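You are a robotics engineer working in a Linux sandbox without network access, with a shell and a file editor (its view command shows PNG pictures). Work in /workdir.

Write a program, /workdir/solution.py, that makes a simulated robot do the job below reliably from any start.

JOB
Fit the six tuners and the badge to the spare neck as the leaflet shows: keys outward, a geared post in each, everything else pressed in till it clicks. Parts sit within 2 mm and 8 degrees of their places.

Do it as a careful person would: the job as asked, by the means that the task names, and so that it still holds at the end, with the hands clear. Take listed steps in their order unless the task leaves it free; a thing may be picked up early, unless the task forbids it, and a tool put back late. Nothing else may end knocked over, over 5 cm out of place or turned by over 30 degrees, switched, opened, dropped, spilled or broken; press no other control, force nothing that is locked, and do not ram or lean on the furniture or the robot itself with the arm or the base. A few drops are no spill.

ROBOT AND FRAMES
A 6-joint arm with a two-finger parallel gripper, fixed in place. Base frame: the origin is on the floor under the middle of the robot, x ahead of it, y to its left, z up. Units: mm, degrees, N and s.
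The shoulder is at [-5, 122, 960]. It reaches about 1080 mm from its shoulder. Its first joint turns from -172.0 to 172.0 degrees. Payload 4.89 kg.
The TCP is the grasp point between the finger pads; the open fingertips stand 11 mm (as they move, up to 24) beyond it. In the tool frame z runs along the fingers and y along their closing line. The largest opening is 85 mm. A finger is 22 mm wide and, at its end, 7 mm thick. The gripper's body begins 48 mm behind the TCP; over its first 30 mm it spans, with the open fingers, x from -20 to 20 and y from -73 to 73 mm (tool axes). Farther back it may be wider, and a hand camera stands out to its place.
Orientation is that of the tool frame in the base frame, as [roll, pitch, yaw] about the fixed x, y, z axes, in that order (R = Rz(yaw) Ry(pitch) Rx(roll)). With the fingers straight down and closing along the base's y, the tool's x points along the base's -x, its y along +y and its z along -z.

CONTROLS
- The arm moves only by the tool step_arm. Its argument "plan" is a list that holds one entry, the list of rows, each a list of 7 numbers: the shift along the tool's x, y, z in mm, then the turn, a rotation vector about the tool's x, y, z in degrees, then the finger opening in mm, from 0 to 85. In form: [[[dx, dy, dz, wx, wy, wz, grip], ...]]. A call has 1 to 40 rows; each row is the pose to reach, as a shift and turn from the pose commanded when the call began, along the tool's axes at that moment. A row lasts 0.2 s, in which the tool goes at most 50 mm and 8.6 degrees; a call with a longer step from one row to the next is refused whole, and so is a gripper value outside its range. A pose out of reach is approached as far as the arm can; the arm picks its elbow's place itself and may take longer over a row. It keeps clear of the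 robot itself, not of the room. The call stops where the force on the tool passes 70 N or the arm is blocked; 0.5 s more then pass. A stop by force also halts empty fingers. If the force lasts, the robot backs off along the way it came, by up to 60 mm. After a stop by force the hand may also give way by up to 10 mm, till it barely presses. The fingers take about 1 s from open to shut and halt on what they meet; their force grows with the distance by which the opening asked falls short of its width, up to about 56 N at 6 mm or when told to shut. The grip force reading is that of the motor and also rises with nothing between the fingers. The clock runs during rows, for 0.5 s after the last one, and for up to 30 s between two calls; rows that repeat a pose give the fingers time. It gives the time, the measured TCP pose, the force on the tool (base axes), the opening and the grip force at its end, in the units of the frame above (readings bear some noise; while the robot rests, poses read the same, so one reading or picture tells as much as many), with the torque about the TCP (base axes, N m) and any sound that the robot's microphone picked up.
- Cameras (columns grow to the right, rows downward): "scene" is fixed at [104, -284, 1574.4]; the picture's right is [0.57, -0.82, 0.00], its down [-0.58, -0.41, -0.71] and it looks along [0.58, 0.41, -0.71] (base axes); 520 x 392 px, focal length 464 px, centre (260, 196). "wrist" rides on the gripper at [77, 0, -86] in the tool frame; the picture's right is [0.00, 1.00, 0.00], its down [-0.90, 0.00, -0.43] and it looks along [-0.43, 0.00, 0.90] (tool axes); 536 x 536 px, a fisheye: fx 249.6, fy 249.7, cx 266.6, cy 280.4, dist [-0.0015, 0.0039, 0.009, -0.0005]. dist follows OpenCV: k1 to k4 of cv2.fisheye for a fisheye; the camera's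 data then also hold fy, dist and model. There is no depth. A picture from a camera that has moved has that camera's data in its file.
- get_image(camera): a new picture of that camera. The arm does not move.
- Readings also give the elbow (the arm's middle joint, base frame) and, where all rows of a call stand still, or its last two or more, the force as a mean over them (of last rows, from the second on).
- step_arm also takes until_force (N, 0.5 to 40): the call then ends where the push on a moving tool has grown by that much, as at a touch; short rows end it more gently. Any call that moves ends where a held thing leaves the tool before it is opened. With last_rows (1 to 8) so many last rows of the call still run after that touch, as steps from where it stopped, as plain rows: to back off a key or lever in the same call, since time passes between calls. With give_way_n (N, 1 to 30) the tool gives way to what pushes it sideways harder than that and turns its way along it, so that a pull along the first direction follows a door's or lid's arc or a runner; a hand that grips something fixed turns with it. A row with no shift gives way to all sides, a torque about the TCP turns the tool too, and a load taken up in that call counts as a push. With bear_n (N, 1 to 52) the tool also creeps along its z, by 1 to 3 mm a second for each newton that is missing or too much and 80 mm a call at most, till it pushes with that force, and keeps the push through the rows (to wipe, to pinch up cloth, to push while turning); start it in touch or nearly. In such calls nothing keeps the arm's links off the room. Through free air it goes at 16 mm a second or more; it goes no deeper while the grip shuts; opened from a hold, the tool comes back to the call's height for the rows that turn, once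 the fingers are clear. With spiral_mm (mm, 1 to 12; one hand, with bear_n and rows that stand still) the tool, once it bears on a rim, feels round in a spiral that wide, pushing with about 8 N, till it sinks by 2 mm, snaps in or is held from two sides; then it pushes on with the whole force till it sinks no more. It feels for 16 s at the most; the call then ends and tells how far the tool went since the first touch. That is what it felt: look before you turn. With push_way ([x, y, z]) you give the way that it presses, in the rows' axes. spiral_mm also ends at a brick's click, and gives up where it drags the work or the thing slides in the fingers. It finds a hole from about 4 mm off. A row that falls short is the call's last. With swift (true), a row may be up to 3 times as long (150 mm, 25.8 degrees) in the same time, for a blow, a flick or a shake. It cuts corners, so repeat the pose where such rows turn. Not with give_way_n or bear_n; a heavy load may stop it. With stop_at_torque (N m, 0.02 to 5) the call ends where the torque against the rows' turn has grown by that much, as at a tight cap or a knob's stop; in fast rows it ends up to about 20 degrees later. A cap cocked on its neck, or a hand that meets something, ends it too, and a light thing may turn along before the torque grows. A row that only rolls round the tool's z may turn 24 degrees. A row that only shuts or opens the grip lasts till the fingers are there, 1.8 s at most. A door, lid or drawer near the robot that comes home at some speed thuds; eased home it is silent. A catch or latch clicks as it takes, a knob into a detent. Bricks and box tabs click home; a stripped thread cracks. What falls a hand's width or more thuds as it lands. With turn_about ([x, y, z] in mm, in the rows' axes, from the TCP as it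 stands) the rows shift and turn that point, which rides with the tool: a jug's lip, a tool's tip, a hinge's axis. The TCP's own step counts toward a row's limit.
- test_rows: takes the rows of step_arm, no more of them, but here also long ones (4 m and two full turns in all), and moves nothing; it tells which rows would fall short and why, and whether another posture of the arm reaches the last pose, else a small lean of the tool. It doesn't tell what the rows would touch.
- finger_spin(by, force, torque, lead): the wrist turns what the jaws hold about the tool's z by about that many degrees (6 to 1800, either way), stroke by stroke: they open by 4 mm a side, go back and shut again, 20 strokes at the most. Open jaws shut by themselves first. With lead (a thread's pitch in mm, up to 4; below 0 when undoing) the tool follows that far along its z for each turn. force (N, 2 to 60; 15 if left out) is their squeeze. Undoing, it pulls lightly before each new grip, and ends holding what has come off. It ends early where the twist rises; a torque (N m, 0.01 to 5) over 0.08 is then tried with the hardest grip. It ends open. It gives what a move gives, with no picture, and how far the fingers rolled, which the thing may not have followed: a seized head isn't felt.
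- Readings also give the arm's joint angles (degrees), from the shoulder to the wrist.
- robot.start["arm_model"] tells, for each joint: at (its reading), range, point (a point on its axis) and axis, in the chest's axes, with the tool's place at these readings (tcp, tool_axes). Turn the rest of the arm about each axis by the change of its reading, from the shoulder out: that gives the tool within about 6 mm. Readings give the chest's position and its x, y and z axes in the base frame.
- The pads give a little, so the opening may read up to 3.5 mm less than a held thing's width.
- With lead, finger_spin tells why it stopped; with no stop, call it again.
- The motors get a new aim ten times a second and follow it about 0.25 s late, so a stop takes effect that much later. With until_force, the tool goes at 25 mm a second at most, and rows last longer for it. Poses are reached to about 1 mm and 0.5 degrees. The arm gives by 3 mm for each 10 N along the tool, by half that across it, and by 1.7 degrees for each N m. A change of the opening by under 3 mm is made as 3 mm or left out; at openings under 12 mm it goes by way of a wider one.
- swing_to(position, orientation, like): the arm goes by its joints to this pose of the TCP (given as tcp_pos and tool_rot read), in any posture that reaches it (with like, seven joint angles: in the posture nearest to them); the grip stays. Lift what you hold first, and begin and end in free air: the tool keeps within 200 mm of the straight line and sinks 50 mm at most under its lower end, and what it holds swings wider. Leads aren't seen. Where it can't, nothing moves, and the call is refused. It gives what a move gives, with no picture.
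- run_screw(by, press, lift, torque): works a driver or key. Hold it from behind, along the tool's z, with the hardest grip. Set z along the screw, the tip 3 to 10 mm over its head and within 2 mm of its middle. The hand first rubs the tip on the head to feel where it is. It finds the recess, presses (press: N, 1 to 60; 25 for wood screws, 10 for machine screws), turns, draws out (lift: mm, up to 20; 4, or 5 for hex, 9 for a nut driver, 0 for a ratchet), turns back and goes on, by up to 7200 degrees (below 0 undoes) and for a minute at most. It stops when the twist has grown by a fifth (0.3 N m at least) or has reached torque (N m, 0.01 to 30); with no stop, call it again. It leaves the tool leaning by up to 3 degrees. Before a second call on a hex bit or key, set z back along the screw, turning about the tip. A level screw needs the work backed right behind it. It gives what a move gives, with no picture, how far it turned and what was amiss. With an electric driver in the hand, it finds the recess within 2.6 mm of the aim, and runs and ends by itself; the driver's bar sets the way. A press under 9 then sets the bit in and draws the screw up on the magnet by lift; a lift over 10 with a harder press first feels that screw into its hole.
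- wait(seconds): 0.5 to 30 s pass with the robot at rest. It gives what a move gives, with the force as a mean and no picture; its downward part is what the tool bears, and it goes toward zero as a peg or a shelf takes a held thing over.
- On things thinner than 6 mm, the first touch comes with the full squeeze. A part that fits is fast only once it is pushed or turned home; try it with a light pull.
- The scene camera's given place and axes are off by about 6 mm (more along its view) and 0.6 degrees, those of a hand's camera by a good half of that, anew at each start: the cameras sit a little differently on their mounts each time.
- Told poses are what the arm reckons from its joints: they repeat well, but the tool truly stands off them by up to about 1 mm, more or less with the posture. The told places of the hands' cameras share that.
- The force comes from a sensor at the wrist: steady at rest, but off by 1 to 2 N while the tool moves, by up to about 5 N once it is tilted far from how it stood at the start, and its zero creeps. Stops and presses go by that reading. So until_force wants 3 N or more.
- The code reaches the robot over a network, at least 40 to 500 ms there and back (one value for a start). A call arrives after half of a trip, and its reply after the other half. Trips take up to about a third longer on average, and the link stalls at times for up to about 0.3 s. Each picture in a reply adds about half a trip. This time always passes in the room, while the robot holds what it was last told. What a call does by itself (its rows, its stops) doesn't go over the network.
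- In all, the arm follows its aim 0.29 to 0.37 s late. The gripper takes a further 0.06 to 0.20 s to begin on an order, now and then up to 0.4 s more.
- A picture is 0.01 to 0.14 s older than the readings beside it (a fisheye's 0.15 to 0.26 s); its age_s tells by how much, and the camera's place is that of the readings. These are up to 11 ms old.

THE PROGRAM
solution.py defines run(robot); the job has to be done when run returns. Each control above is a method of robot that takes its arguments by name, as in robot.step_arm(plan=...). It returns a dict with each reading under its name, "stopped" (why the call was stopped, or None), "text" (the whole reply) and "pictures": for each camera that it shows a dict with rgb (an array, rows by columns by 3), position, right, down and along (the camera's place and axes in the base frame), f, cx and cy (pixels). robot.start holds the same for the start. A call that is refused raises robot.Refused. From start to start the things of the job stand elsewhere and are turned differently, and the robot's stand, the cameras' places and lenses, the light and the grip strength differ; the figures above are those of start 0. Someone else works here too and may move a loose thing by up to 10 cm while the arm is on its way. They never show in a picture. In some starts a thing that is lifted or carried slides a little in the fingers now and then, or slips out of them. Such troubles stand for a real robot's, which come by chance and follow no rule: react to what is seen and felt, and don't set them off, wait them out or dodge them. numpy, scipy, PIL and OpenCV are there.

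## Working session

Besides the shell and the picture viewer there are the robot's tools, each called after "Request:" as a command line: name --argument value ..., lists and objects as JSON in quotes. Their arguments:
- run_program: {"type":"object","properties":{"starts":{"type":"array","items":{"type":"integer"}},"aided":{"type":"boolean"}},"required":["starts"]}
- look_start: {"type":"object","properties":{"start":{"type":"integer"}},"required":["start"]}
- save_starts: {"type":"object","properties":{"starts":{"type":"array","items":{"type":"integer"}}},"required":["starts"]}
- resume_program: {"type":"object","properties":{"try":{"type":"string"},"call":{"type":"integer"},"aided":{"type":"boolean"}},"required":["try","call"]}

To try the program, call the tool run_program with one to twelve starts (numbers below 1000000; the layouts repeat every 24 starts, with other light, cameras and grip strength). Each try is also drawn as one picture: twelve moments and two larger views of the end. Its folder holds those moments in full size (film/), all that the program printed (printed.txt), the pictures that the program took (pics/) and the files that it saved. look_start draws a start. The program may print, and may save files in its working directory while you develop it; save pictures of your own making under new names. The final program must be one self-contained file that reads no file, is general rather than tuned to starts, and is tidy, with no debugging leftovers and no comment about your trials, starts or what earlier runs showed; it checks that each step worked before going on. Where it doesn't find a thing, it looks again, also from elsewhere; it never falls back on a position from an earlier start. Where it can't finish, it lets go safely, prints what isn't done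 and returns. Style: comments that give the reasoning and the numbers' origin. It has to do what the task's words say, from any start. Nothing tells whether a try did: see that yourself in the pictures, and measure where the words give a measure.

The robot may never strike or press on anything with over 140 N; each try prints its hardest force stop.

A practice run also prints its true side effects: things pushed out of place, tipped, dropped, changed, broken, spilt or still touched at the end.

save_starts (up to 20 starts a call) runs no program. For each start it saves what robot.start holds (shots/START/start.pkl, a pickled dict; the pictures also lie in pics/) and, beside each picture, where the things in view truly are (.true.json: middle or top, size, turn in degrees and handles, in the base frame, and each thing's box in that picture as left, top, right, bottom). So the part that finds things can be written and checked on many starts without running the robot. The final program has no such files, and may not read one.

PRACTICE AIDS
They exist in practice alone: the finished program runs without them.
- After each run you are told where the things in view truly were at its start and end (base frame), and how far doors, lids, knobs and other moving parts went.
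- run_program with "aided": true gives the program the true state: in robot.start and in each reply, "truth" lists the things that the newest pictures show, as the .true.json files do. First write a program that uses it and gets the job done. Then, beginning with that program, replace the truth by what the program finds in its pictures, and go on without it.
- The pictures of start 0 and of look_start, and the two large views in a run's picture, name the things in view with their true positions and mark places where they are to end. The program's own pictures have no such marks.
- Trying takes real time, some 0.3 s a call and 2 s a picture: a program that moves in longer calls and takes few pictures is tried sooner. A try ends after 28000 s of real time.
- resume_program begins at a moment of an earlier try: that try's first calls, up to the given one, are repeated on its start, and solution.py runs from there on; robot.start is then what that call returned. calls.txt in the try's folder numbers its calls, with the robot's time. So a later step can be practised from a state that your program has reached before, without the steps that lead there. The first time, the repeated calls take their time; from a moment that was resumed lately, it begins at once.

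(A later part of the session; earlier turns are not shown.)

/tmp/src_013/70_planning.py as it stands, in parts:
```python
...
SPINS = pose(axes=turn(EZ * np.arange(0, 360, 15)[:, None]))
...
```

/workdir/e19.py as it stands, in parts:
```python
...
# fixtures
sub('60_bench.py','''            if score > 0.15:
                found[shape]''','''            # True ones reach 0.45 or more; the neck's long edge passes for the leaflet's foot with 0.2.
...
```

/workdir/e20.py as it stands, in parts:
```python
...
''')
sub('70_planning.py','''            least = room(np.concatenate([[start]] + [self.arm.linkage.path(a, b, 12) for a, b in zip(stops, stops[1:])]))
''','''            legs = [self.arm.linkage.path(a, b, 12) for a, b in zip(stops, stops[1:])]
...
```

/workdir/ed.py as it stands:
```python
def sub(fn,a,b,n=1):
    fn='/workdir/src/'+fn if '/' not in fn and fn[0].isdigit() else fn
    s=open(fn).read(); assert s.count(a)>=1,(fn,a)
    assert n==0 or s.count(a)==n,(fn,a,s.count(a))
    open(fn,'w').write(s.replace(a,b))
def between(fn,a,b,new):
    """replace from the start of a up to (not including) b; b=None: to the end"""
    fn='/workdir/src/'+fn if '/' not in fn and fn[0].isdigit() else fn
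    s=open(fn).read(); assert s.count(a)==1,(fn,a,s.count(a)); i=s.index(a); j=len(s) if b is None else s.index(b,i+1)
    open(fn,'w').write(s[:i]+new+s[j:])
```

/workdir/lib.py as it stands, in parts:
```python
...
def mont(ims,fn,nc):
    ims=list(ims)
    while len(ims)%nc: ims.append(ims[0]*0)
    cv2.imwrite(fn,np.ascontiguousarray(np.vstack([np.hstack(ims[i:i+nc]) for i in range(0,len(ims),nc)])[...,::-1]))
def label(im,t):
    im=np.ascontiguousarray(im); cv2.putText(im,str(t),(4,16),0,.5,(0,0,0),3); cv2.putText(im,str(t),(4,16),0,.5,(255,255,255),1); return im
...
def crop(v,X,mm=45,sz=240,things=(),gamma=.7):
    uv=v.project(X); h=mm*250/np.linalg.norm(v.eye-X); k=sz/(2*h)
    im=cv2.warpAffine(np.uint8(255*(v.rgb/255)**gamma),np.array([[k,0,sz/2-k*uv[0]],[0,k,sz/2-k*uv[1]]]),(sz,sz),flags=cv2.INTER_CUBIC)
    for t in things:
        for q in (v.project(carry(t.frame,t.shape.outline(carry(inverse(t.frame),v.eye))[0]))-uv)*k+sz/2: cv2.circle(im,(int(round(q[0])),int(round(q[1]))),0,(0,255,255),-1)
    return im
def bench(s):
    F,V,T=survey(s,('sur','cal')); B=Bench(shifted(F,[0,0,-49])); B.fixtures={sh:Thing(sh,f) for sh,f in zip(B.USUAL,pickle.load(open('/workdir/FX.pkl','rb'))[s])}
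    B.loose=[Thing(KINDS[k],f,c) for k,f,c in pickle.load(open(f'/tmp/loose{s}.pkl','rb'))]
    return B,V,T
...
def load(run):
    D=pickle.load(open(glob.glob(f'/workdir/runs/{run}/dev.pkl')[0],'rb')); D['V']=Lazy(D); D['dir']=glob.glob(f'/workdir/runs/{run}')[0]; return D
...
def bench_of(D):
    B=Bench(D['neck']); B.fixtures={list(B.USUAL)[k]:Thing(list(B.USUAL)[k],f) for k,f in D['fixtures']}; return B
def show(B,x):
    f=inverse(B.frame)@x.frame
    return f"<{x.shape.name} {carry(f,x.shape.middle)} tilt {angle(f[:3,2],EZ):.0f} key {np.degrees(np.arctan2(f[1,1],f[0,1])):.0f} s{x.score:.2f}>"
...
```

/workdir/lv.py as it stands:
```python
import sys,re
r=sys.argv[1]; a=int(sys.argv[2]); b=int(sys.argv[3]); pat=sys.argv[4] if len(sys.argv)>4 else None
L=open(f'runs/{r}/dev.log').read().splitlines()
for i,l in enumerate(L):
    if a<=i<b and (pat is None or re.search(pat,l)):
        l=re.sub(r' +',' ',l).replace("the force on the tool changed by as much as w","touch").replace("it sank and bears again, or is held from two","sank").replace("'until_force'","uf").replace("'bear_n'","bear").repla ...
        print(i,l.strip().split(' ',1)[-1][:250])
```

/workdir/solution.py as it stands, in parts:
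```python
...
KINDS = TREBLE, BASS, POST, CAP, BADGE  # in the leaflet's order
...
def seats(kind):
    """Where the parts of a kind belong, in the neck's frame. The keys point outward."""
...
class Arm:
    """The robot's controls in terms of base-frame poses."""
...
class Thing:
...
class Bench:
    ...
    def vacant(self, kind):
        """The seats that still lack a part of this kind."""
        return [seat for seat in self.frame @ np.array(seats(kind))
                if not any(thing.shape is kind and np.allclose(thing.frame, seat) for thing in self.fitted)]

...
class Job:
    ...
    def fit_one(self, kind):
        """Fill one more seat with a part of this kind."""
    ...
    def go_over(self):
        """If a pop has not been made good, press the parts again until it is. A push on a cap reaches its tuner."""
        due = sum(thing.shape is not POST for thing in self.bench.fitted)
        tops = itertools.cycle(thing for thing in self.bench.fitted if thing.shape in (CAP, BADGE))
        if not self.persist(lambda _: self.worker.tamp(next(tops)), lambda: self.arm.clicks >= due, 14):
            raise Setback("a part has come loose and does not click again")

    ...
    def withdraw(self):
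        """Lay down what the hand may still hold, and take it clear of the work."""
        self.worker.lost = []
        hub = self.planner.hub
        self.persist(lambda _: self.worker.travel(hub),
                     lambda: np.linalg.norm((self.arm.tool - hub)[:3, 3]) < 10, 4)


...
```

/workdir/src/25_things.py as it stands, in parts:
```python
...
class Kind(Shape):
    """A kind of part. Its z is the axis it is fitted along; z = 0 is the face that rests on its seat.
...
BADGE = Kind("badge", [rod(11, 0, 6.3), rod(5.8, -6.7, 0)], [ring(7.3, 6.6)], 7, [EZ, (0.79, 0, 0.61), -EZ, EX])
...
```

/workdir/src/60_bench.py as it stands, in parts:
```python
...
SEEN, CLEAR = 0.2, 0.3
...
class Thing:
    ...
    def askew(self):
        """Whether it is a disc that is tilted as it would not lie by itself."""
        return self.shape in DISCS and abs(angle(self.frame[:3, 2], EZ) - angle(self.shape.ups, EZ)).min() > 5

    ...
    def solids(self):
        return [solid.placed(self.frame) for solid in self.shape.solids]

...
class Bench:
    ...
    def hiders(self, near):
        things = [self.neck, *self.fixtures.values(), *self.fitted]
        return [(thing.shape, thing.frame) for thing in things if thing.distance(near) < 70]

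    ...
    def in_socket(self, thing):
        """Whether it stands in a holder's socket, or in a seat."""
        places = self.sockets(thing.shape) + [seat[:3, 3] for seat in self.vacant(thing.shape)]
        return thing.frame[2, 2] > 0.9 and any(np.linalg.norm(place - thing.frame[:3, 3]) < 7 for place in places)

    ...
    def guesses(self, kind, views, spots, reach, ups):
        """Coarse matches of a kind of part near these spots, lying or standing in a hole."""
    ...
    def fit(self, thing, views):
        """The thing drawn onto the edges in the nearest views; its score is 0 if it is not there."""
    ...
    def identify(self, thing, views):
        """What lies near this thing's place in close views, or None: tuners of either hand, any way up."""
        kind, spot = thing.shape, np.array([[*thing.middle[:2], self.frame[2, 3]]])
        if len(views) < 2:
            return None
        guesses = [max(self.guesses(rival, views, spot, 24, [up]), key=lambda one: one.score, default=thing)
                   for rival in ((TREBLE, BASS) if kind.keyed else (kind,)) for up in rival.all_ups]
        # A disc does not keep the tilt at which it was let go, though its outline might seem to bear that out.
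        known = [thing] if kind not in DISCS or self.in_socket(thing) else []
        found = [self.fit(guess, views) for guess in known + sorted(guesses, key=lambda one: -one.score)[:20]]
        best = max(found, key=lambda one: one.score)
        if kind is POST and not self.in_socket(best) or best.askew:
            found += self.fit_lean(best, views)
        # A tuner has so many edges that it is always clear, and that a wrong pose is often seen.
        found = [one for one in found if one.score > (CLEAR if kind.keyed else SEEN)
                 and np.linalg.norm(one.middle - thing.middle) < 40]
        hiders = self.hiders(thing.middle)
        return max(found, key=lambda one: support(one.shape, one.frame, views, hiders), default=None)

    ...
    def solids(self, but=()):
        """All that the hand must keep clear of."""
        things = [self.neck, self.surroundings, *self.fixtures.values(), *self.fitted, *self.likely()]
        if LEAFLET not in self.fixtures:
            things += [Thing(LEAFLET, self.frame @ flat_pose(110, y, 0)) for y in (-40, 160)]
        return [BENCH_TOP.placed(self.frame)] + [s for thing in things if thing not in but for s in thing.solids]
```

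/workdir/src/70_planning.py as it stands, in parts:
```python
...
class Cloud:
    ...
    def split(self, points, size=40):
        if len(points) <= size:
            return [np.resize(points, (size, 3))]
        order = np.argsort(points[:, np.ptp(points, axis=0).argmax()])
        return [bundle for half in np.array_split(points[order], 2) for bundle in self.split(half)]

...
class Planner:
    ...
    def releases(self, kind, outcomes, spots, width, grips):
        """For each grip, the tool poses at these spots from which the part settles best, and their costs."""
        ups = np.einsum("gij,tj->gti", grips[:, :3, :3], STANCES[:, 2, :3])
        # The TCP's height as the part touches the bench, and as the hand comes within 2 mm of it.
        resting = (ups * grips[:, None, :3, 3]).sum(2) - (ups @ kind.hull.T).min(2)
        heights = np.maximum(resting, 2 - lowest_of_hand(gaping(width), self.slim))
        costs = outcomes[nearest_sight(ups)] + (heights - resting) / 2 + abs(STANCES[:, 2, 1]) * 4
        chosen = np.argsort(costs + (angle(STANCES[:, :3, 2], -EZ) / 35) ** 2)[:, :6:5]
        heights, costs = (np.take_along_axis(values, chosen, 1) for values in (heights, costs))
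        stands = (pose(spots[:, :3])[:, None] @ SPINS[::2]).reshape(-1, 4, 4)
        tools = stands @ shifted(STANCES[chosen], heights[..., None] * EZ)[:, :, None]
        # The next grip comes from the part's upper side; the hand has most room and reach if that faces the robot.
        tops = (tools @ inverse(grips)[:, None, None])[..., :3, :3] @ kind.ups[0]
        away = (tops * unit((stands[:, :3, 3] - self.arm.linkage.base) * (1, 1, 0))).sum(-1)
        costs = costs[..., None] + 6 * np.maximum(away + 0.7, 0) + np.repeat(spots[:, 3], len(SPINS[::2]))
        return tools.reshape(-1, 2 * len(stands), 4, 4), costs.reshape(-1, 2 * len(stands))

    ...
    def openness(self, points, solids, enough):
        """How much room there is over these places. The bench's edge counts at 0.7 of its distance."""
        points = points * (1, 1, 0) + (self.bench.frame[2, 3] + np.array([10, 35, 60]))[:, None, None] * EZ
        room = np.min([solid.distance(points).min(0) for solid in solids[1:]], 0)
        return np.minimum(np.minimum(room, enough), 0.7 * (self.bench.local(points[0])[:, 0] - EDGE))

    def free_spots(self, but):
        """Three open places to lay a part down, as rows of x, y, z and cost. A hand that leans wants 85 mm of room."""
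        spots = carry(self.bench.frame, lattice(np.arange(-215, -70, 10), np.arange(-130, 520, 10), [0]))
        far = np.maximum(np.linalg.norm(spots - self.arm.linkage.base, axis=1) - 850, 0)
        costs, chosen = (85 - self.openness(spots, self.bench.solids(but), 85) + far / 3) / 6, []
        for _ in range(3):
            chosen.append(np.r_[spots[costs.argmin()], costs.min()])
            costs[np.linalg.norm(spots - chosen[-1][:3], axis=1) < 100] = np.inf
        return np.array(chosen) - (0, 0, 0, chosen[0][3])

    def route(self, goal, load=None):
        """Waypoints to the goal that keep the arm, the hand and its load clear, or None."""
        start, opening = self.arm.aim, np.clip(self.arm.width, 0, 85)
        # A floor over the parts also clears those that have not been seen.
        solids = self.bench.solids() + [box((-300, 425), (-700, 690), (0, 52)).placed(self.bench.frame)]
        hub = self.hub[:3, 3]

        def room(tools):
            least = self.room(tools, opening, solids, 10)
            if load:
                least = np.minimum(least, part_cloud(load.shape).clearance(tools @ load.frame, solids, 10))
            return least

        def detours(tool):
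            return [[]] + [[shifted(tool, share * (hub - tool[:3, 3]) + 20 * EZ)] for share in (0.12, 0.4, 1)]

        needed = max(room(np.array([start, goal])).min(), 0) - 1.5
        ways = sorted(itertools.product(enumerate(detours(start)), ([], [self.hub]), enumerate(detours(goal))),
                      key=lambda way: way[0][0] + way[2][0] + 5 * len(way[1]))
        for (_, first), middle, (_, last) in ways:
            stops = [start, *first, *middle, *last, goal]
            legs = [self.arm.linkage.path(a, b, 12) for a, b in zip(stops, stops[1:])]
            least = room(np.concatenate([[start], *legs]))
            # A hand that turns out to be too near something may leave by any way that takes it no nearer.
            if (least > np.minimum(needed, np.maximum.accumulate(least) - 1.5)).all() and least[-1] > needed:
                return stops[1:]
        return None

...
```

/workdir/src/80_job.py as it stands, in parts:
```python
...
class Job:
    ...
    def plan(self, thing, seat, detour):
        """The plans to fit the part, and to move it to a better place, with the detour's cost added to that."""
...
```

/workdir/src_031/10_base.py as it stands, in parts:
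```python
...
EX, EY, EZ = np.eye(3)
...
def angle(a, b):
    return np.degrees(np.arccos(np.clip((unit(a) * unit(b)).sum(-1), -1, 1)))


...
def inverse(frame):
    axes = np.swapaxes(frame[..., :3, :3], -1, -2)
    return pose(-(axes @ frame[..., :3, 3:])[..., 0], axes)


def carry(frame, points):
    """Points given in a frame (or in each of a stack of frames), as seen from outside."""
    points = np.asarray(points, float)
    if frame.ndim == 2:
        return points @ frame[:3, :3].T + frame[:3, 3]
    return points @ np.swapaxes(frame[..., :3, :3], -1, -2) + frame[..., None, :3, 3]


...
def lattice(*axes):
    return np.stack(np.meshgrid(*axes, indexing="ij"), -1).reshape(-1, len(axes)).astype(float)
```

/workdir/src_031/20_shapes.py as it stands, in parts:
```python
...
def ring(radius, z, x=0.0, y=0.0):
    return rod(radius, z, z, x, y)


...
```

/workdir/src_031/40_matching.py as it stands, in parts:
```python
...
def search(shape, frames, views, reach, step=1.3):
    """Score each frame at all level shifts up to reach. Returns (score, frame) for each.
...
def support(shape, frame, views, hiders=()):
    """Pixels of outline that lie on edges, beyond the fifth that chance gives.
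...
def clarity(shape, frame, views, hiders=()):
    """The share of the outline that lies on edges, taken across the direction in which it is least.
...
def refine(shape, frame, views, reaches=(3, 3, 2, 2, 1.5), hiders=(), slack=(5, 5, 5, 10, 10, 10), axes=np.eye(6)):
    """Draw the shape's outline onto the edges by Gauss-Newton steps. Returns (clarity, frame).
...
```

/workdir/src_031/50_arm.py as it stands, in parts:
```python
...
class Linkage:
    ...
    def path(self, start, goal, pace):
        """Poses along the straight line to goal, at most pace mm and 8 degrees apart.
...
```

```bash
cd /workdir; export OMP_NUM_THREADS=1 OPENBLAS_NUM_THREADS=1; cat > e21.py <<'E'
from ed import *
sub('60_bench.py',"angle(self.shape.ups, EZ)).min() > 5","angle(self.shape.ups, EZ)).min() > 10")
sub('60_bench.py',"one.score > (CLEAR if kind.keyed else SEEN)","one.score > (CLEAR if kind.keyed or one.askew else SEEN)")
sub('60_bench.py',"""        return max(found, key=lambda one: support(one.shape, one.frame, views, hiders), default=None)""","""        # A disc that is free to tilt always fits a little better.
        return max(found, default=None,
                   key=lambda one: support(one.shape, one.frame, views, hiders) * (0.9 if one.askew else 1))""")
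E
python e21.py; python lv.py 031_start212 90 96; python lv.py 031_start212 125 131; grep -h -B3 "let_go" runs/03[01]_*/dev.log runs/029*/dev.log | grep -c touch; python - <<'E'
import glob,re
# set-aside releases that ended well above the planned height
for f in sorted(glob.glob('/workdir/runs/02[6-9]*/dev.log')+glob.glob('/workdir/runs/03*/dev.log')):
    L=open(f).read().splitlines(); tgt=None
    for i,l in enumerate(L):
        m=re.search(r'take <plan.*-> <.*\[\s*(\S+)\s+(\S+)\s+([\d.]+)\s*\]',l)
        if m: tgt=[float(x) for x in m.groups()]; bad=False
        if '!' in l[:12]: tgt=None
        m=re.search(r'<let_go <.*\[\s*(\S+)\s+(\S+)\s+([\d.]+)\s*\]',l)
        if m and tgt:
            p=[float(x) for x in m.groups()]
            if p[2]-tgt[2]>8: print(f.split('/')[-2],i,tgt,p,re.sub(' +',' ',L[i-1])[:150])
            tgt=None
E
```

```text
90 <inspect <bass [-108.9 449.6 11.1] tilt 170 key -11 s0.54>
91 take <plan 45.3 w10 tilt 40> -> <bass [-125.3 -164.3 27.8] tilt 76 key -131 s0.00>
92 lastlook pic94 s0.58 moved [0.1 -0.4 -0.] [0. 0. 0.1]
93 width 9.2 of 10
94 send#319 t1066.5 {uf: 5} @[-125.3 -129.3 88.5] off [0.1 0.7 38.9] tilt 54 F [-3.8, -0.6, 1.8] w 9.2 touch
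95 <let_go <bass [-125.2 -163.7 66.9] tilt 76 key -131 s0.54>
125 <inspect <bass [-93.8 -145.7 10.3] tilt 170 key -131 s0.54>
126 take <plan 42.6 w10 tilt 40> -> <bass [-128. -164.3 28.8] tilt 76 key -148 s0.00>
127 lastlook pic132 s0.57 moved [0. -0.1 -0.] [-0. -0. -0.]
128 width 8.8 of 10
129 send#435 t1498.9 {uf: 5} @[-124.7 -129.2 89.8] off [0.3 0.5 39.3] tilt 54 F [-4.7, -0.3, 1.3] w 8.8 touch
130 <let_go <bass [-128. -163.8 68.1] tilt 76 key -148 s0.54>
0
029_start99 112 [-21.9, -0.0, 51.7] [-22.2, 3.5, 61.5] 1524 send#346 t960.5 {'bear_n': 10, 'spiral_mm': 3} @[-22.3 3. 102.5] off [ -0.9 3.3 -15. ] tilt 0 F [-0.14, -0.19, 7.5] w 12.1 [] it sank and bears a
031_start210 125 [-22.0, 0.0, 51.7] [-22.2, 3.3, 61.1] 2419 send#411 t1150.7 {'bear_n': 10, 'spiral_mm': 3} @[-21.7 1.8 101.4] off [ 2.1 2.2 -15.7] tilt 1 F [-0.69, -0.04, 7.13] w 11.9 [] it sank and bears
031_start212 95 [-125.3, -164.3, 27.8] [-125.2, -163.7, 66.9] 2271 send#319 t1066.5 {'until_force': 5} @[-125.3 -129.3 88.5] off [ 0.1 0.7 38.9] tilt 54 F [-3.8, -0.6, 1.8] w 9.2 [] the force on the tool changed 
031_start212 130 [-128.0, -164.3, 28.8] [-128.0, -163.8, 68.1] 2977 send#435 t1498.9 {'until_force': 5} @[-124.7 -129.2 89.8] off [ 0.3 0.5 39.3] tilt 54 F [-4.7, -0.3, 1.3] w 8.8 [] the force on the tool changed 
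031_start218 82 [22.0, -44.0, 51.7] [21.7, -41.0, 60.1] 1627 send#250 t666.4 {'bear_n': 10, 'spiral_mm': 3} @[ 21.7 -42.2 101.4] off [ -0.5 2.9 -17. ] tilt 2 F [-1.44, -0.05, 7.3] w 11.9 [] it sank and bear
```

```bash
cd /workdir; export OMP_NUM_THREADS=1 OPENBLAS_NUM_THREADS=1; cat > e22.py <<'E'
from ed import *
sub('70_planning.py','''        costs = costs[..., None] + 6 * np.maximum(away + 0.7, 0) + np.repeat(spots[:, 3], len(SPINS[::2]))
''','''        # A part that is held by one end needs that much more room for itself.
        reach = np.linalg.norm(grips[:, None, :3, 3] - kind.hull, axis=2).max(1)[:, None, None]
        room, extra = np.repeat(spots[:, 3:], len(SPINS[::2]), 0).T
        costs = costs[..., None] + 6 * np.maximum(away + 0.7, 0) + extra + np.maximum(reach - room, 0)
''')
between('70_planning.py','    def free_spots(','    def route(','''    def free_spots(self, but):
        """Three open places to lay a part down, as rows of x, y, z, room and cost. A hand that leans wants 85 mm."""
        spots = carry(self.bench.frame, lattice(np.arange(-215, -70, 10), np.arange(-130, 520, 10), [0]))
        room = self.openness(spots, self.bench.solids(but), 85)
        costs, chosen = (np.maximum(np.linalg.norm(spots - self.arm.linkage.base, axis=1) - 850, 0) / 3 - room) / 6, []
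        costs -= costs.min()
        for _ in range(3):
            chosen.append(np.c_[spots, room, costs][costs.argmin()])
            costs[np.linalg.norm(spots - chosen[-1][:3], axis=1) < 100] = np.inf
        return np.array(chosen)

''')
E
python e22.py; awk 'length>120{print FILENAME": "FNR}' src/*.py; cat dev_x.py | cut -c1-220; cat dev_pop.py | cut -c1-200; sed -n 425,436p runs/031_start217/calls.txt;  sed -n 580,590p runs/031_start217/calls.txt
```

```text
import pickle
def run(robot):
    arm=Arm(robot); log=[]
    c=told_camera(robot.start['pictures']['scene']); p=c[:3,3]+c[:3,2]*270
    arm.move(tool_pose((450,-50,1250),0,0))
    for g in (26,85):
      for roll in (0,90):
        T=tool_pose(p,-145,45)@pose(axes=turn(EZ*(-180+roll)))
        T=T@pose((0,0,10)); print(arm.linkage.solve(T)[:2])
        arm.opening=g; print(arm.move(T),arm.grip(g))
        log.append((robot.get_image(camera='scene')['pictures']['scene'],robot.get_image(camera='wrist')['pictures']['wrist'],arm.tool,arm.width))
    pickle.dump(log,open('log.pkl','wb'))

# ======== DEV experiment
def run(robot):
    np.set_printoptions(precision=1, suppress=True)
    arm = Arm.__new__(Arm); arm.robot = robot; arm.reading = robot.start; arm.aim = arm.tool; arm.opening = 0.0; arm.clicks = 0
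    def tr():
        r = robot.get_image(camera='wrist')
        for t in r.get('truth') or []:
            if np.linalg.norm(np.subtract(t['centre'], arm.tool[:3, 3])[:2]) < 30 and 'tuner' in t['name']: print('   truth', {k: v for k, v in t.items() if k != 'box'})
    def say(n): d = arm.reading; print(n, d['time_s'], d['tcp_pos'], d['force'], d['stopped'], [l for l in d['text'].splitlines() if l.startswith('heard')])
    home = arm.tool; say('start')
    def up(n):
        arm.send([shifted(arm.aim, EZ * z) for z in (10, 20, 30, 30)]); say(n)
    up('up'); print(arm.reading['text']); up('up'); tr()
    for k in range(3):
        arm.send([shifted(home, EZ * 8)] * 3 if abs(arm.tool[2, 3] - home[2, 3]) < 50 else [shifted(home, EZ * 30), shifted(home, EZ * 8), shifted(home, EZ * 8)]); say('over')
        arm.send([shifted(home, EZ * z) for z in (6, 4, 2, 0)], until_force=5); say('touch')
        arm.send([arm.aim] * 10, bear_n=52, push_way=[0, 0, 1]); say('press')
        up('up'); tr()
425 1146.7 s step_arm
426 1146.9 s get_image
427 1151.3 s step_arm
428 1153.1 s step_arm
429 1157.5 s step_arm
430 1159.8 s step_arm
431 1161.6 s step_arm
432 1178.1 s step_arm
433 1180.1 s step_arm
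434 1180.3 s get_image
435 1182.2 s step_arm
436 1182.4 s get_image
580 1534.1 s get_image
581 1537.4 s step_arm
582 1542.0 s step_arm
583 1543.8 s step_arm
584 1546.0 s step_arm
585 1547.8 s step_arm
586 1549.8 s step_arm
587 1550.0 s get_image
588 1555.1 s step_arm
589 1558.0 s step_arm
590 1560.0 s step_arm
```

```bash
cd /workdir; export OMP_NUM_THREADS=1 OPENBLAS_NUM_THREADS=1; cat > mkres.py <<'E'
from lib import *
run,counts,clicks=sys.argv[1],eval(sys.argv[2]),int(sys.argv[3])
D=load(run)
open('dev_res.py','w').write(f'''
def _run(robot):
    arm=Arm(robot); arm.mount=np.array({D['mount'].tolist()}); F=np.array({D['neck'].tolist()})
    job=Job(arm,F); B=job.bench
    B.fixtures={{list(B.USUAL)[k]:Thing(list(B.USUAL)[k],np.array(f),0.6) for k,f in {[(k,f.tolist()) for k,f in D['fixtures']]}}}
    B.fitted=[Thing(k,F@s,.3) for k,n in zip(KINDS,{counts}) for s in seats(k)[:n]]; arm.clicks={clicks}
    try:
        for kind in KINDS:
            while B.vacant(kind): job.fit_one(kind)
        job.go_over(); print('All fitted')
    finally: job.withdraw()
''')
E
python mkres.py 031_start217 "(3,3,6,5,0)" 11; cat src/*.py dev.py dev_res.py > solution.py; sed -n 505,512p runs/031_start217/calls.txt
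```

```text
505 1365.5 s step_arm
506 1367.3 s step_arm
507 1369.6 s step_arm
508 1371.6 s step_arm
509 1373.4 s step_arm
510 1376.9 s step_arm
511 1378.8 s step_arm
512 1379.1 s get_image
```

Request:
resume_program --try "031_start217" --call 509 --aided true

```text
start 217: the program ran to its end; ended at 1374 s after 0 calls; force stops 0; side effects: none; picture: runs/033_start217/film.png
truly, at the start (base frame, mm): geared post middle [553.0, 138.0, 762.0], turned 73.0 degrees; geared post middle [475.0, 118.0, 762.0], turned 153.0 degrees; geared post middle [613.0, 191.0, 762.0], turned 156.0 degrees; geared post middle [636.0, 263.0, 762.0], turned -114.0 degrees; geared post middle [664.0, 175.0, 762.0], turned -77.0 degrees; geared post middle [791.0, 298.0, 762.0], turned -113.0 degrees; treble tuner middle [608.0, 651.0, 750.0], turned 90.0 degrees; treble tuner middle [660.0, 364.0, 749.0], turned -99.0 degrees; treble tuner middle [466.0, 399.0, 750.0], turned -174.0 degrees; bass tuner middle [607.0, 722.0, 752.0], turned 130.0 degrees; bass tuner middle [665.0, 547.0, 750.0], turned 77.0 degrees; bass tuner middle [665.0, 458.0, 752.0], turned 39.0 degrees; tuner cap middle [555.0, 5.0, 763.0], turned -92.0 degrees; tuner cap middle [598.0, 3.0, 763.0], turned -92.0 degrees; tuner cap middle [641.0, 1.0, 763.0], turned -92.0 degrees; tuner cap middle [684.0, 0.0, 763.0], turned -92.0 degrees
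truly, at the end (base frame, mm): geared post middle [693.0, 294.0, 781.0], turned 157.0 degrees; treble tuner middle [754.0, 246.0, 792.0], turned -90.0 degrees; treble tuner middle [754.0, 202.0, 792.0], turned -91.0 degrees; treble tuner middle [754.0, 290.0, 792.0], turned -90.0 degrees; bass tuner middle [676.0, 290.0, 792.0], turned -89.0 degrees; bass tuner middle [676.0, 202.0, 792.0], turned -89.0 degrees; bass tuner middle [676.0, 246.0, 792.0], turned -89.0 degrees; tuner cap middle [737.0, 206.0, 803.0], turned -108.0 degrees; tuner cap middle [693.0, 206.0, 803.0], turned -106.0 degrees; tuner cap middle [704.0, 187.0, 797.0], turned -105.0 degrees; tuner cap middle [737.0, 294.0, 803.0], turned -107.0 degrees; tuner cap middle [693.0, 250.0, 803.0], turned -107.0 degrees; tuner cap middle [737.0, 250.0, 803.0], turned -107.0 degrees; pearl badge middle [497.0, 74.0, 747.0], turned -178.0 degrees; badge holder middle [560.0, 190.0, 747.0], turned -90.0 degrees; gear holder middle [664.0, 25.0, 760.0], turned -92.0 degrees
1, 0.0, 714.9103832568994], [0.0005897109733546881, 0.9999998261204689, 0.0, 250.1928365412995], [0.0, 0.0, 0.9999999999999999, 739.6009750802546], [0.0, 0.0, 0.0, 1.0]])
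  File "solution.py", line 756, in __init__
    self.mount = inverse(self.tool) @ told_camera(robot.start["pictures"]["wrist"])
                                                  ~~~~~~~~~~~~~~~~~~~~~~~^^^^^^^^^
KeyError: 'wrist'
```

Request:
resume_program --try "031_start217" --call 512 --aided true

```text
start 217: the program ran to its end; ended at 1885 s after 200 calls; force stops 0; side effects: none; picture: runs/034_start217/film.png
truly, at the start (base frame, mm): geared post middle [553.0, 138.0, 762.0], turned 73.0 degrees; geared post middle [475.0, 118.0, 762.0], turned 153.0 degrees; geared post middle [613.0, 191.0, 762.0], turned 156.0 degrees; geared post middle [636.0, 263.0, 762.0], turned -114.0 degrees; geared post middle [664.0, 175.0, 762.0], turned -77.0 degrees; geared post middle [791.0, 298.0, 762.0], turned -113.0 degrees; treble tuner middle [608.0, 651.0, 750.0], turned 90.0 degrees; treble tuner middle [660.0, 364.0, 749.0], turned -99.0 degrees; treble tuner middle [466.0, 399.0, 750.0], turned -174.0 degrees; bass tuner middle [607.0, 722.0, 752.0], turned 130.0 degrees; bass tuner middle [665.0, 547.0, 750.0], turned 77.0 degrees; bass tuner middle [665.0, 458.0, 752.0], turned 39.0 degrees; tuner cap middle [555.0, 5.0, 763.0], turned -92.0 degrees; tuner cap middle [598.0, 3.0, 763.0], turned -92.0 degrees; tuner cap middle [641.0, 1.0, 763.0], turned -92.0 degrees; tuner cap middle [684.0, 0.0, 763.0], turned -92.0 degrees
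truly, at the end (base frame, mm): treble tuner middle [754.0, 246.0, 792.0], turned -90.0 degrees; treble tuner middle [754.0, 202.0, 792.0], turned -91.0 degrees; treble tuner middle [754.0, 290.0, 792.0], turned -90.0 degrees; bass tuner middle [676.0, 290.0, 792.0], turned -89.0 degrees; bass tuner middle [676.0, 202.0, 792.0], turned -89.0 degrees; bass tuner middle [676.0, 246.0, 792.0], turned -89.0 degrees; tuner cap middle [737.0, 206.0, 803.0], turned -108.0 degrees; tuner cap middle [693.0, 206.0, 803.0], turned -107.0 degrees; tuner cap middle [693.0, 294.0, 803.0], turned -165.0 degrees; tuner cap middle [737.0, 294.0, 803.0], turned -107.0 degrees; tuner cap middle [693.0, 250.0, 803.0], turned -107.0 degrees; tuner cap middle [737.0, 250.0, 803.0], turned -107.0 degrees; pearl badge middle [715.0, 167.0, 789.0], turned -138.0 degrees; badge holder middle [560.0, 190.0, 747.0], turned -90.0 degrees; gear holder middle [664.0, 25.0, 760.0], turned -92.0 degrees; tuner holder middle [560.0, 450.0, 750.0], turned -90.0 degrees
Setback: the cap is not in the fingers as it should be.
Setback: the badge is no longer where it was.
Setback: there is no badge where one was expected.
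All fitted
```

Request:
resume_program --try "031_start217" --call 587 --aided true

```text
start 217: the program ran to its end; ended at 1927 s after 146 calls; force stops 0; side effects: none; picture: runs/035_start217/film.png
truly, at the start (base frame, mm): geared post middle [553.0, 138.0, 762.0], turned 73.0 degrees; geared post middle [475.0, 118.0, 762.0], turned 153.0 degrees; geared post middle [613.0, 191.0, 762.0], turned 156.0 degrees; geared post middle [636.0, 263.0, 762.0], turned -114.0 degrees; geared post middle [664.0, 175.0, 762.0], turned -77.0 degrees; geared post middle [791.0, 298.0, 762.0], turned -113.0 degrees; treble tuner middle [608.0, 651.0, 750.0], turned 90.0 degrees; treble tuner middle [660.0, 364.0, 749.0], turned -99.0 degrees; treble tuner middle [466.0, 399.0, 750.0], turned -174.0 degrees; bass tuner middle [607.0, 722.0, 752.0], turned 130.0 degrees; bass tuner middle [665.0, 547.0, 750.0], turned 77.0 degrees; bass tuner middle [665.0, 458.0, 752.0], turned 39.0 degrees; tuner cap middle [555.0, 5.0, 763.0], turned -92.0 degrees; tuner cap middle [598.0, 3.0, 763.0], turned -92.0 degrees; tuner cap middle [641.0, 1.0, 763.0], turned -92.0 degrees; tuner cap middle [684.0, 0.0, 763.0], turned -92.0 degrees
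truly, at the end (base frame, mm): treble tuner middle [754.0, 246.0, 792.0], turned -90.0 degrees; treble tuner middle [754.0, 202.0, 792.0], turned -91.0 degrees; treble tuner middle [754.0, 290.0, 792.0], turned -90.0 degrees; bass tuner middle [676.0, 290.0, 792.0], turned -89.0 degrees; bass tuner middle [676.0, 202.0, 792.0], turned -89.0 degrees; bass tuner middle [676.0, 246.0, 792.0], turned -89.0 degrees; tuner cap middle [737.0, 206.0, 803.0], turned -108.0 degrees; tuner cap middle [693.0, 206.0, 804.0], turned -110.0 degrees; tuner cap middle [693.0, 294.0, 803.0], turned -150.0 degrees; tuner cap middle [737.0, 294.0, 803.0], turned -107.0 degrees; tuner cap middle [693.0, 250.0, 803.0], turned -107.0 degrees; tuner cap middle [737.0, 250.0, 803.0], turned -107.0 degrees; pearl badge middle [715.0, 167.0, 789.0], turned 27.0 degrees; badge holder middle [560.0, 190.0, 747.0], turned -90.0 degrees; gear holder middle [664.0, 25.0, 760.0], turned -92.0 degrees; tuner holder middle [560.0, 450.0, 750.0], turned -90.0 degrees
Setback: the badge is no longer where it was.
All fitted
```

```bash
cd /workdir; python lv.py 034_start217 0 100 | cut -c1-200; echo; python lv.py 035_start217 0 100 | cut -c1-200
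```

```text
0 neck [714.9 250.2 739.6] 0.03378795186411981 mount [79.8 -5.6 -88.6]
1 >fit_one cap
2 >survey
3 found <ca [-11. -63.1 53.2] tilt 0 key 90 s0.47> <ca [-116.7 -187.3 43.8] tilt 0 key 90 s0.22> <ca [-114.2 -254.9 22.7] tilt 0 key 90 s0.21>
4 found <ba [-217.3 -176.3 6.4] tilt 0 key 90 s0.56>
5 <inspect <cap [-11.3 -62.5 57.] tilt 27 key -138 s0.70>
6 take <plan 34.9 w24 tilt 4> -> <cap [-138.3 444. 8.3] tilt 24 key 152 s0.00>
7 lastlook pic28 s0.57 moved [0.4 -0.3 -0.] [0. 0. 0.1]
8 width 22.4 of 24
9 send#64 t1518.3 {} @[-68.8 142.5 108.2] off [76.1 -298. 0.7] tilt 2 F [-0.4, -0.8, -0.5] w 0.0 the held thing left the tool; the commanded p
10 !bring ('the cap is not in the fingers as it should be')
11 <let_go <cap [-67.1 148.9 86.8] tilt 25 key -166 s0.70>
12 >search_for <cap [-67.1 148.9 86.8] tilt 25 key -166 s0.70>
13 <fixtures_stand True
14 found <ca [-34.1 110.3 3.7] tilt 0 key 90 s0.78> <ca [-116.7 -187.3 43.8] tilt 0 key 90 s0.22> <ca [-114.2 -254.9 22.7] tilt 0 key 90 s0.21> {'thorough': True}
15 <inspect <cap [-34.2 110.2 3.7] tilt 0 key 90 s0.73>
16 >drag <cap [-34.2 110.2 3.7] tilt 0 key 90 s0.73> <plan 84.8 w0 tilt 0>
17 lastlook pic39 s0.49 moved [0.2 -0.2 0.] [0. -0. 0.]
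18 send#93 t1596.1 {uf: 5} @[-40.4 114.6 32.4] off [0.6 -0.4 0.5] tilt 0 F [-0.4, 0.0, 0.0] w 0.0 touch
19 send#94 t1597.9 {bear: 8} @[-40.4 114.7 32.1] off [0. 0.1 -0.3] tilt 0 F [-2.61, -0.8, 7.71] w 0.0
20 send#95 t1600.1 {bear: 8} @[-57.8 115.4 32.2] off [2.6 0.7 0.1] tilt 1 F [4.3, -0.6, 8.6] w 0.0
21 <inspect <cap [-51.3 110.6 3.5] tilt 0 key 90 s0.72>
22 take <plan 37.9 w24 tilt 12> -> <cap [-148.1 434.7 6.6] tilt 14 key -30 s0.00>
23 lastlook pic43 s0.64 moved [0.3 0.1 0.] [-0. 0. 0.]
24 width 21.6 of 24
25 <let_go <cap [-148.1 434.8 6.2] tilt 14 key -30 s0.72>
26 <inspect <cap [-147.7 434.3 3.3] tilt 0 key 90 s0.75>
27 take <plan 11.7 w22 tilt 0> -> <cap [-22. 44.1 62.9] tilt 0 key 60 s0.00>
28 lastlook pic47 s0.65 moved [0.2 0.1 0.] [0. 0. 0.]
29 regard pic48 moved [0.1 0. 0.] [-0. -0.2 0.] lean 0 truth-est [-0.4 -0.1 -0.7] tilt 0 vs 1
30 send#135 t1713.6 {uf: 5} @[-22.9 45.3 90.5] off [-1. 0.8 4.4] tilt 0 F [-0.4, -0.1, 0.1] w 22.4 touch
31 send#136 t1721.9 {bear: 10, sp: 3} @[-22.4 43.7 87.1] off [0.5 -1.6 -3.4] tilt 1 F [-1.33, 0.46, 7.45] w 22.4 sank
32 send#137 t1723.7 {bear: 30} @[-21.9 43.7 85.1] off [0.5 0. -2.] tilt 1 F [-4.44, -0.26, 21.75] w 22.4 ['heard: snap']
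33 <let_go <cap [-21.7 43.7 61.9] tilt 1 key 59 s0.75>
34 >fit_one badge
35 <inspect <badge [-217.5 -176. 5.9] tilt 0 key 90 s0.58>
36 take <plan 8.1 w22 tilt 0> -> <badge [0. -83.1 51.3] tilt 0 key 75 s0.00>
37 lastlook pic52 s0.01 moved [-0.1 -0.3 -0.] [-0. -0. -0.]
38 !bring ('the badge is no longer where it was')
39 !inspect ('there is no badge where one was expected')
40 >search_for <badge [-217.5 -176. 5.9] tilt 0 key 90 s0.58>
41 <fixtures_stand True
42 found <ba [-240.6 -237.3 6.3] tilt 0 key 90 s0.68> <ba [-117. -247.9 17.5] tilt 180 key 90 s0.24> {'thorough': True}
43 <inspect <badge [-240.6 -237.4 6.] tilt 0 key 90 s0.61>
44 take <plan 7.9 w22 tilt 0> -> <badge [0. -83.1 51.3] tilt 0 key 135 s0.00>
45 lastlook pic64 s0.60 moved [0.1 0.2 -0.] [0. 0. 0.]
46 regard pic65 moved [-0.2 0. 0.] [-0. 0.1 0.] lean 0 truth-est [-0.1 -0. -0.8] tilt 0 vs 0
47 send#189 t1860.4 {bear: 30} @[0.7 -83.6 73.5] off [0.2 0. -2.5] tilt 0 F [-6.15, -0.56, 21.65] w 21.6
48 <let_go <badge [0.2 -83.3 48.5] tilt 0 key 135 s0.61>
49 seated [66] True
50 >tamp <badge [0. -83.1 48.8] tilt 0 key 90 s0.30>
51 send#196 t1873.5 {uf: 5} @[-0.3 -83.4 81.2] off [-0.3 -0.3 1.7] tilt 0 F [-0.4, -0.1, 0.3] w 0.0 touch
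52 send#197 t1876.2 {bear: 52} @[-0.5 -83.6 79.5] off [-0.2 -0.2 -1.7] tilt 0 F [-12.33, -1.15, 41.1] w 0.0 ['heard: snap']
53 >go_over
54 >withdraw
55 end

0 neck [714.9 250.2 739.6] 0.03378795186411981 mount [79.8 -5.6 -88.6]
1 >fit_one cap
2 >survey
3 found <ca [-135.7 -259.8 14.9] tilt 0 key 90 s0.20>
4 found <ba [-217.4 -176.6 6.6] tilt 0 key 90 s0.52>
5 found <ca [-3.8 -1.1 60.4] tilt 60 key -96 s0.64> <ca [-162.9 -216.9 50.5] tilt 90 key 177 s0.25> <ca [-135.7 -259.8 14.9] tilt 0 key 90 s0.20> {'thorough': True}
6 <inspect <cap [-3.6 -1. 60.4] tilt 60 key -98 s0.70>
7 take <plan 23.6 w22 tilt 13> -> <cap [-142.1 441.7 11.6] tilt 58 key 112 s0.00>
8 lastlook pic28 s0.68 moved [0.1 -0.2 0.] [0. -0. -1.5]
9 <let_go <cap [-142.3 441. 12.2] tilt 58 key 112 s0.70>
10 <inspect <cap [-134.8 450.6 3.3] tilt 0 key 90 s0.72>
11 take <plan 11.7 w22 tilt 0> -> <cap [-22. 44.1 62.9] tilt 0 key 60 s0.00>
12 lastlook pic32 s0.56 moved [-0.1 -0. 0.] [0. 0. 0.]
13 regard pic33 moved [0. 0. 0.1] [-0. -0. 0.] lean 0 truth-est [-0.2 -0.1 -1.] tilt 0 vs 0
14 send#88 t1757.1 {uf: 5} @[-22. 44.6 86.9] off [-0. 0.3 0.7] tilt 1 F [-0.5, -0.1, 0.3] w 21.6 touch
15 send#89 t1759.0 {bear: 30} @[-22.1 44.3 85.4] off [-0.1 -0.3 -1.5] tilt 1 F [-6.81, -2.03, 22.3] w 21.6 ['heard: snap']
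16 <let_go <cap [-22. 44.1 62.1] tilt 0 key 60 s0.72>
17 >fit_one badge
18 <inspect <badge [-217.4 -175.4 7.] tilt 180 key 90 s0.57>
19 take <plan 54.2 w20 tilt 60> -> <badge [-127.6 429.9 15.2] tilt 78 key -127 s0.00>
20 lastlook pic37 s0.05 moved [-1.2 -1.1 0.] [0. 0. 0.]
21 width 29.6 of 20
22 !bring ('the badge is no longer where it was')
23 <inspect <badge [-217.5 -175.4 6.9] tilt 180 key 90 s0.51>
24 take <plan 60.3 w20 tilt 48> -> <badge [-158.9 448. 12.3] tilt 106 key 45 s0.00>
25 lastlook pic41 s0.17 moved [1.4 0.7 0.] [0. -0. -0.]
26 width 21.2 of 20
27 <let_go <badge [-158.9 448.1 12.6] tilt 106 key 44 s0.51>
28 <inspect <badge [-168.7 453.1 5.7] tilt 0 key 90 s0.63>
29 take <plan 7.8 w22 tilt 0> -> <badge [0. -83.1 51.3] tilt 0 key 60 s0.00>
30 lastlook pic45 s0.59 moved [0.4 0. 0.] [0. 0. 0.]
31 regard pic46 moved [-0.5 0. -0.1] [0. 0. 0.] lean 0 truth-est [0.6 0.4 -1.5] tilt 0 vs 0
32 send#141 t1916.1 {bear: 10, sp: 3} @[-0.8 -83.6 75.3] off [-0.4 -0.5 -3.6] tilt 1 F [-1.02, -0.57, 6.98] w 21.6 sank
33 send#142 t1917.9 {bear: 30} @[-0.3 -83.4 73.8] off [0.5 0.2 -1.5] tilt 1 F [-4.93, 0.99, 22.08] w 21.6 ['heard: snap']
34 <let_go <badge [0.2 -82.9 47.8] tilt 1 key 60 s0.63>
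35 >go_over
36 >withdraw
37 end
```

```bash
cd /workdir; export OMP_NUM_THREADS=1 OPENBLAS_NUM_THREADS=1; cat > t_r.py <<'E'
from lib import *
ims=[]
for run,sets in (('034_start217',[(49,50,51)]),('035_start217',[(34,35,36),(38,39,40)])):
  D=load(run); F=D['neck']; V=D['V']; B=bench_of(D)
  for idx in sets:
    W=[V[i] for i in idx]; p=carry(F,[-217.4,-176,6])
    for i in list(idx)+[idx[-1]+1]: print(i,[(carry(inverse(F),t['centre']),t['tilt']) for t in D['pics'][i][3] or [] if 'pearl' in t['name']])
    for up in (EZ,-EZ):
        g=max(B.guesses(BADGE,W,np.array([[*p[:2],F[2,3]]]),24,[up]),key=lambda t:t.score); x=B.fit(g,W); h=B.hiders(p)
        print(idx,show(B,x),[round(support(BADGE,x.frame,[w],h)) for w in W],[round(float(clarity(BADGE,x.frame,[w],h)),2) for w in W])
        ims+=[crop(w,x.middle,18,220,[x]) for w in W]
mont(ims,'v/a.png',6)
E
timeout 570 python t_r.py
```

```text
49 [(array([-218. , -176.1,    7.4]), 0)]
50 [(array([-218. , -176.1,    7.4]), 0)]
51 [(array([-218. , -176.1,    7.4]), 0)]
52 [(array([-241.1, -237.1,    7.4]), 0)]
(49, 50, 51) <badge [-217.6 -176.     6. ] tilt 0 key 90 s0.58> [62, 81, 97] [0.46, 0.54, 0.6]
(49, 50, 51) <badge [-217.7 -175.5    7. ] tilt 180 key 90 s0.56> [72, 72, 99] [0.45, 0.47, 0.59]
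34 [(array([-218. , -176.1,    7.4]), 0)]
35 [(array([-218. , -176.1,    7.4]), 0)]
36 [(array([-218. , -176.1,    7.4]), 0)]
37 []
(34, 35, 36) <badge [-217.3 -176.     6.1] tilt 0 key 90 s0.58> [70, 75, 101] [0.49, 0.49, 0.62]
(34, 35, 36) <badge [-217.4 -175.5    7. ] tilt 180 key 90 s0.57> [73, 86, 99] [0.43, 0.51, 0.57]
38 [(array([-218. , -176.1,    7.4]), 0)]
39 [(array([-218. , -176.1,    7.4]), 0)]
40 [(array([-218. , -176.1,    7.4]), 0)]
41 [(array([-218. , -176.1,    7.4]), 0)]
(38, 39, 40) <badge [-217.4 -175.9    5.9] tilt 0 key 90 s0.51> [53, 75, 95] [0.36, 0.49, 0.62]
(38, 39, 40) <badge [-217.6 -175.4    6.9] tilt 180 key 90 s0.51> [69, 65, 91] [0.46, 0.44, 0.51]
```

View /workdir/v/a.png

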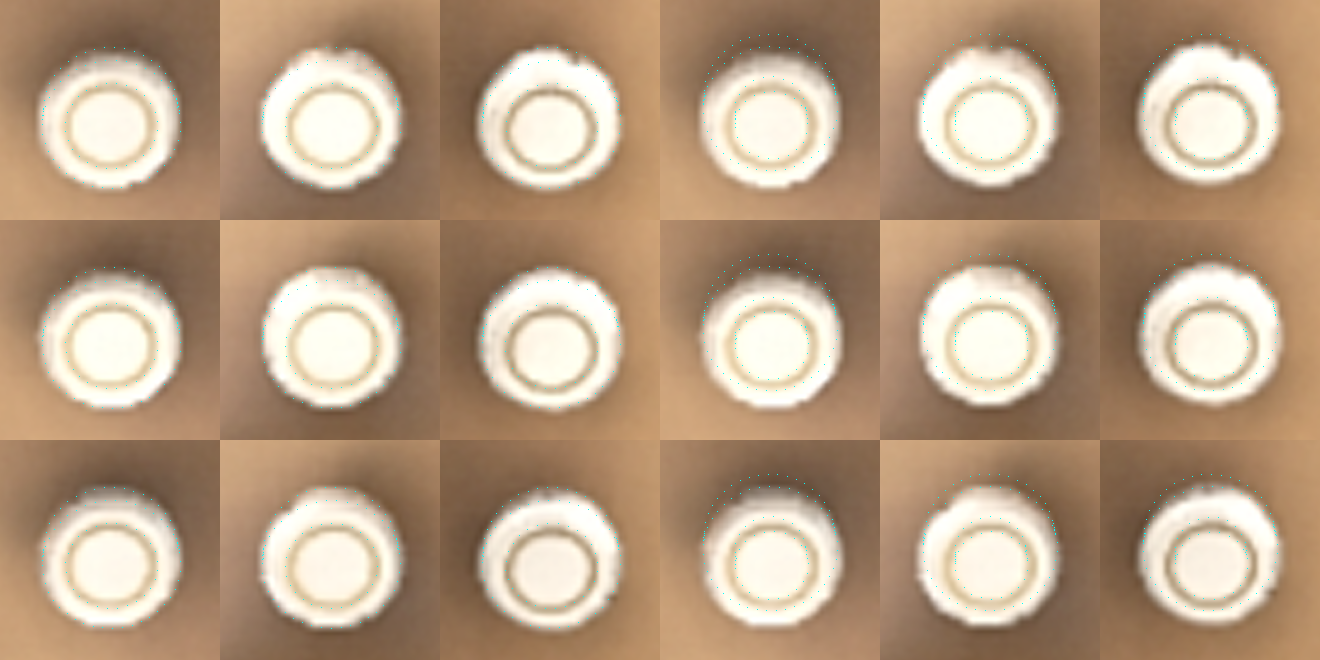

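```bash
cd /workdir; export OMP_NUM_THREADS=1 OPENBLAS_NUM_THREADS=1; cat > t_r.py <<'E'
from lib import *
import os
S=[]
for run in sorted(os.listdir('runs')):
    if not os.path.exists(f'runs/{run}/dev.pkl') or int(run[:3])<12: continue
    try: D=load(run); F=D['neck']; V=D['V']; B=bench_of(D)
    except Exception: continue
    for idx,k,a,b in D.get('last') or []:
        if k!=4: continue
        tr=[t for i in range(idx-3,idx) for t in D['pics'][i][3] or [] if 'pearl' in t['name']]
        if tr: S.append((run,idx,tr[0]['tilt'],np.array(tr[0]['centre'])))
print(len(S),[(s[0],s[1],s[2]) for s in S if s[2]>5])
pickle.dump(S,open('/tmp/S.pkl','wb'))
E
timeout 570 python t_r.py
```

```text
5 []
```

```bash
cd /workdir; export OMP_NUM_THREADS=1 OPENBLAS_NUM_THREADS=1; cat > t_r.py <<'E'
from lib import *
import os
ALT=Kind("badge", BADGE.solids, [ring(7.6, 6.6), ring(6.4,6.6)], 7, BADGE.ups)
ims=[]
for run in sorted(os.listdir('runs')):
    if not os.path.exists(f'runs/{run}/dev.pkl') or int(run[:3])<12: continue
    try: D=load(run); F=D['neck']; V=D['V']; B=bench_of(D)
    except Exception: continue
    for idx,k,a,b in D.get('last') or []:
        tilt=angle(a[:3,2],EZ)
        if k!=4 or 10<tilt<170: continue
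        t=Thing(BADGE,a)
        if B.in_socket(t): continue
        try: W=[V[i] for i in range(idx-3,idx)]
        except Exception: continue
        p=t.middle; out=[]
        for up in (EZ,-EZ):
            gs=B.guesses(BADGE,W,np.array([[*p[:2],F[2,3]]]),24,[up])
            if not gs: break
            x=B.fit(max(gs,key=lambda t:t.score),W); h=B.hiders(p)
            out.append(support(BADGE,x.frame,W,h))
            if up[2]>0: out.append(support(ALT,refine(ALT,x.frame,W,hiders=h,slack=(4,4,.4,.3,.3,10))[1],W,h))
        if len(out)==3:
            print(len(ims),run,idx,round(tilt),np.round(out),'%.2f %.2f'%(out[0]/out[2],out[1]/out[2]),flush=True); ims.append(label(crop(W[1],p,18,130),len(ims)))
mont(ims,'v/a.png',10)
E
timeout 570 python t_r.py
```

```text
0 029_start134 138 0 [221. 234. 130.] 1.70 1.80
1 029_start136 140 0 [185. 221. 109.] 1.70 2.03
2 029_start139 138 0 [275. 343. 224.] 1.23 1.53
3 029_start149 135 0 [240. 295. 193.] 1.25 1.53
4 029_start174 226 0 [257. 278. 183.] 1.40 1.52
5 029_start99 36 0 [295. 337. 223.] 1.32 1.51
6 029_start99 165 0 [238. 284. 171.] 1.39 1.66
7 030_start200 143 0 [255. 281. 213.] 1.20 1.32
8 030_start201 150 0 [236. 322. 203.] 1.17 1.59
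9 030_start201 162 0 [225. 301. 175.] 1.28 1.72
10 030_start202 154 0 [251. 315. 203.] 1.24 1.55
11 030_start202 158 0 [251. 305. 216.] 1.16 1.41
12 030_start205 167 0 [213. 230. 155.] 1.37 1.48
13 030_start208 154 0 [167. 184. 119.] 1.41 1.55
14 030_start209 146 0 [206. 233. 121.] 1.70 1.92
15 030_start211 137 0 [246. 288. 176.] 1.40 1.64
16 031_start203 134 0 [189. 189.  80.] 2.36 2.36
17 031_start204 168 0 [274. 358. 244.] 1.12 1.47
18 031_start206 139 0 [225. 222. 106.] 2.12 2.08
19 031_start207 173 0 [240. 249. 157.] 1.53 1.58
20 031_start210 159 0 [268. 336. 236.] 1.13 1.42
21 031_start212 270 180 [235. 316. 237.] 0.99 1.33
22 031_start212 279 0 [244. 315. 236.] 1.03 1.33
23 031_start213 141 0 [244. 264. 137.] 1.78 1.93
24 031_start214 142 0 [138. 179. 109.] 1.26 1.64
25 031_start215 141 0 [190. 177.  85.] 2.22 2.07
26 031_start216 135 0 [280. 329. 214.] 1.31 1.53
27 031_start218 139 0 [208. 257. 183.] 1.14 1.41
28 034_start217 52 0 [241. 331. 242.] 0.99 1.37
29 034_start217 64 0 [276. 357. 241.] 1.14 1.48
30 035_start217 37 180 [250. 330. 257.] 0.97 1.28
31 035_start217 41 180 [224. 306. 227.] 0.99 1.35
32 035_start217 45 0 [262. 318. 196.] 1.33 1.62
```

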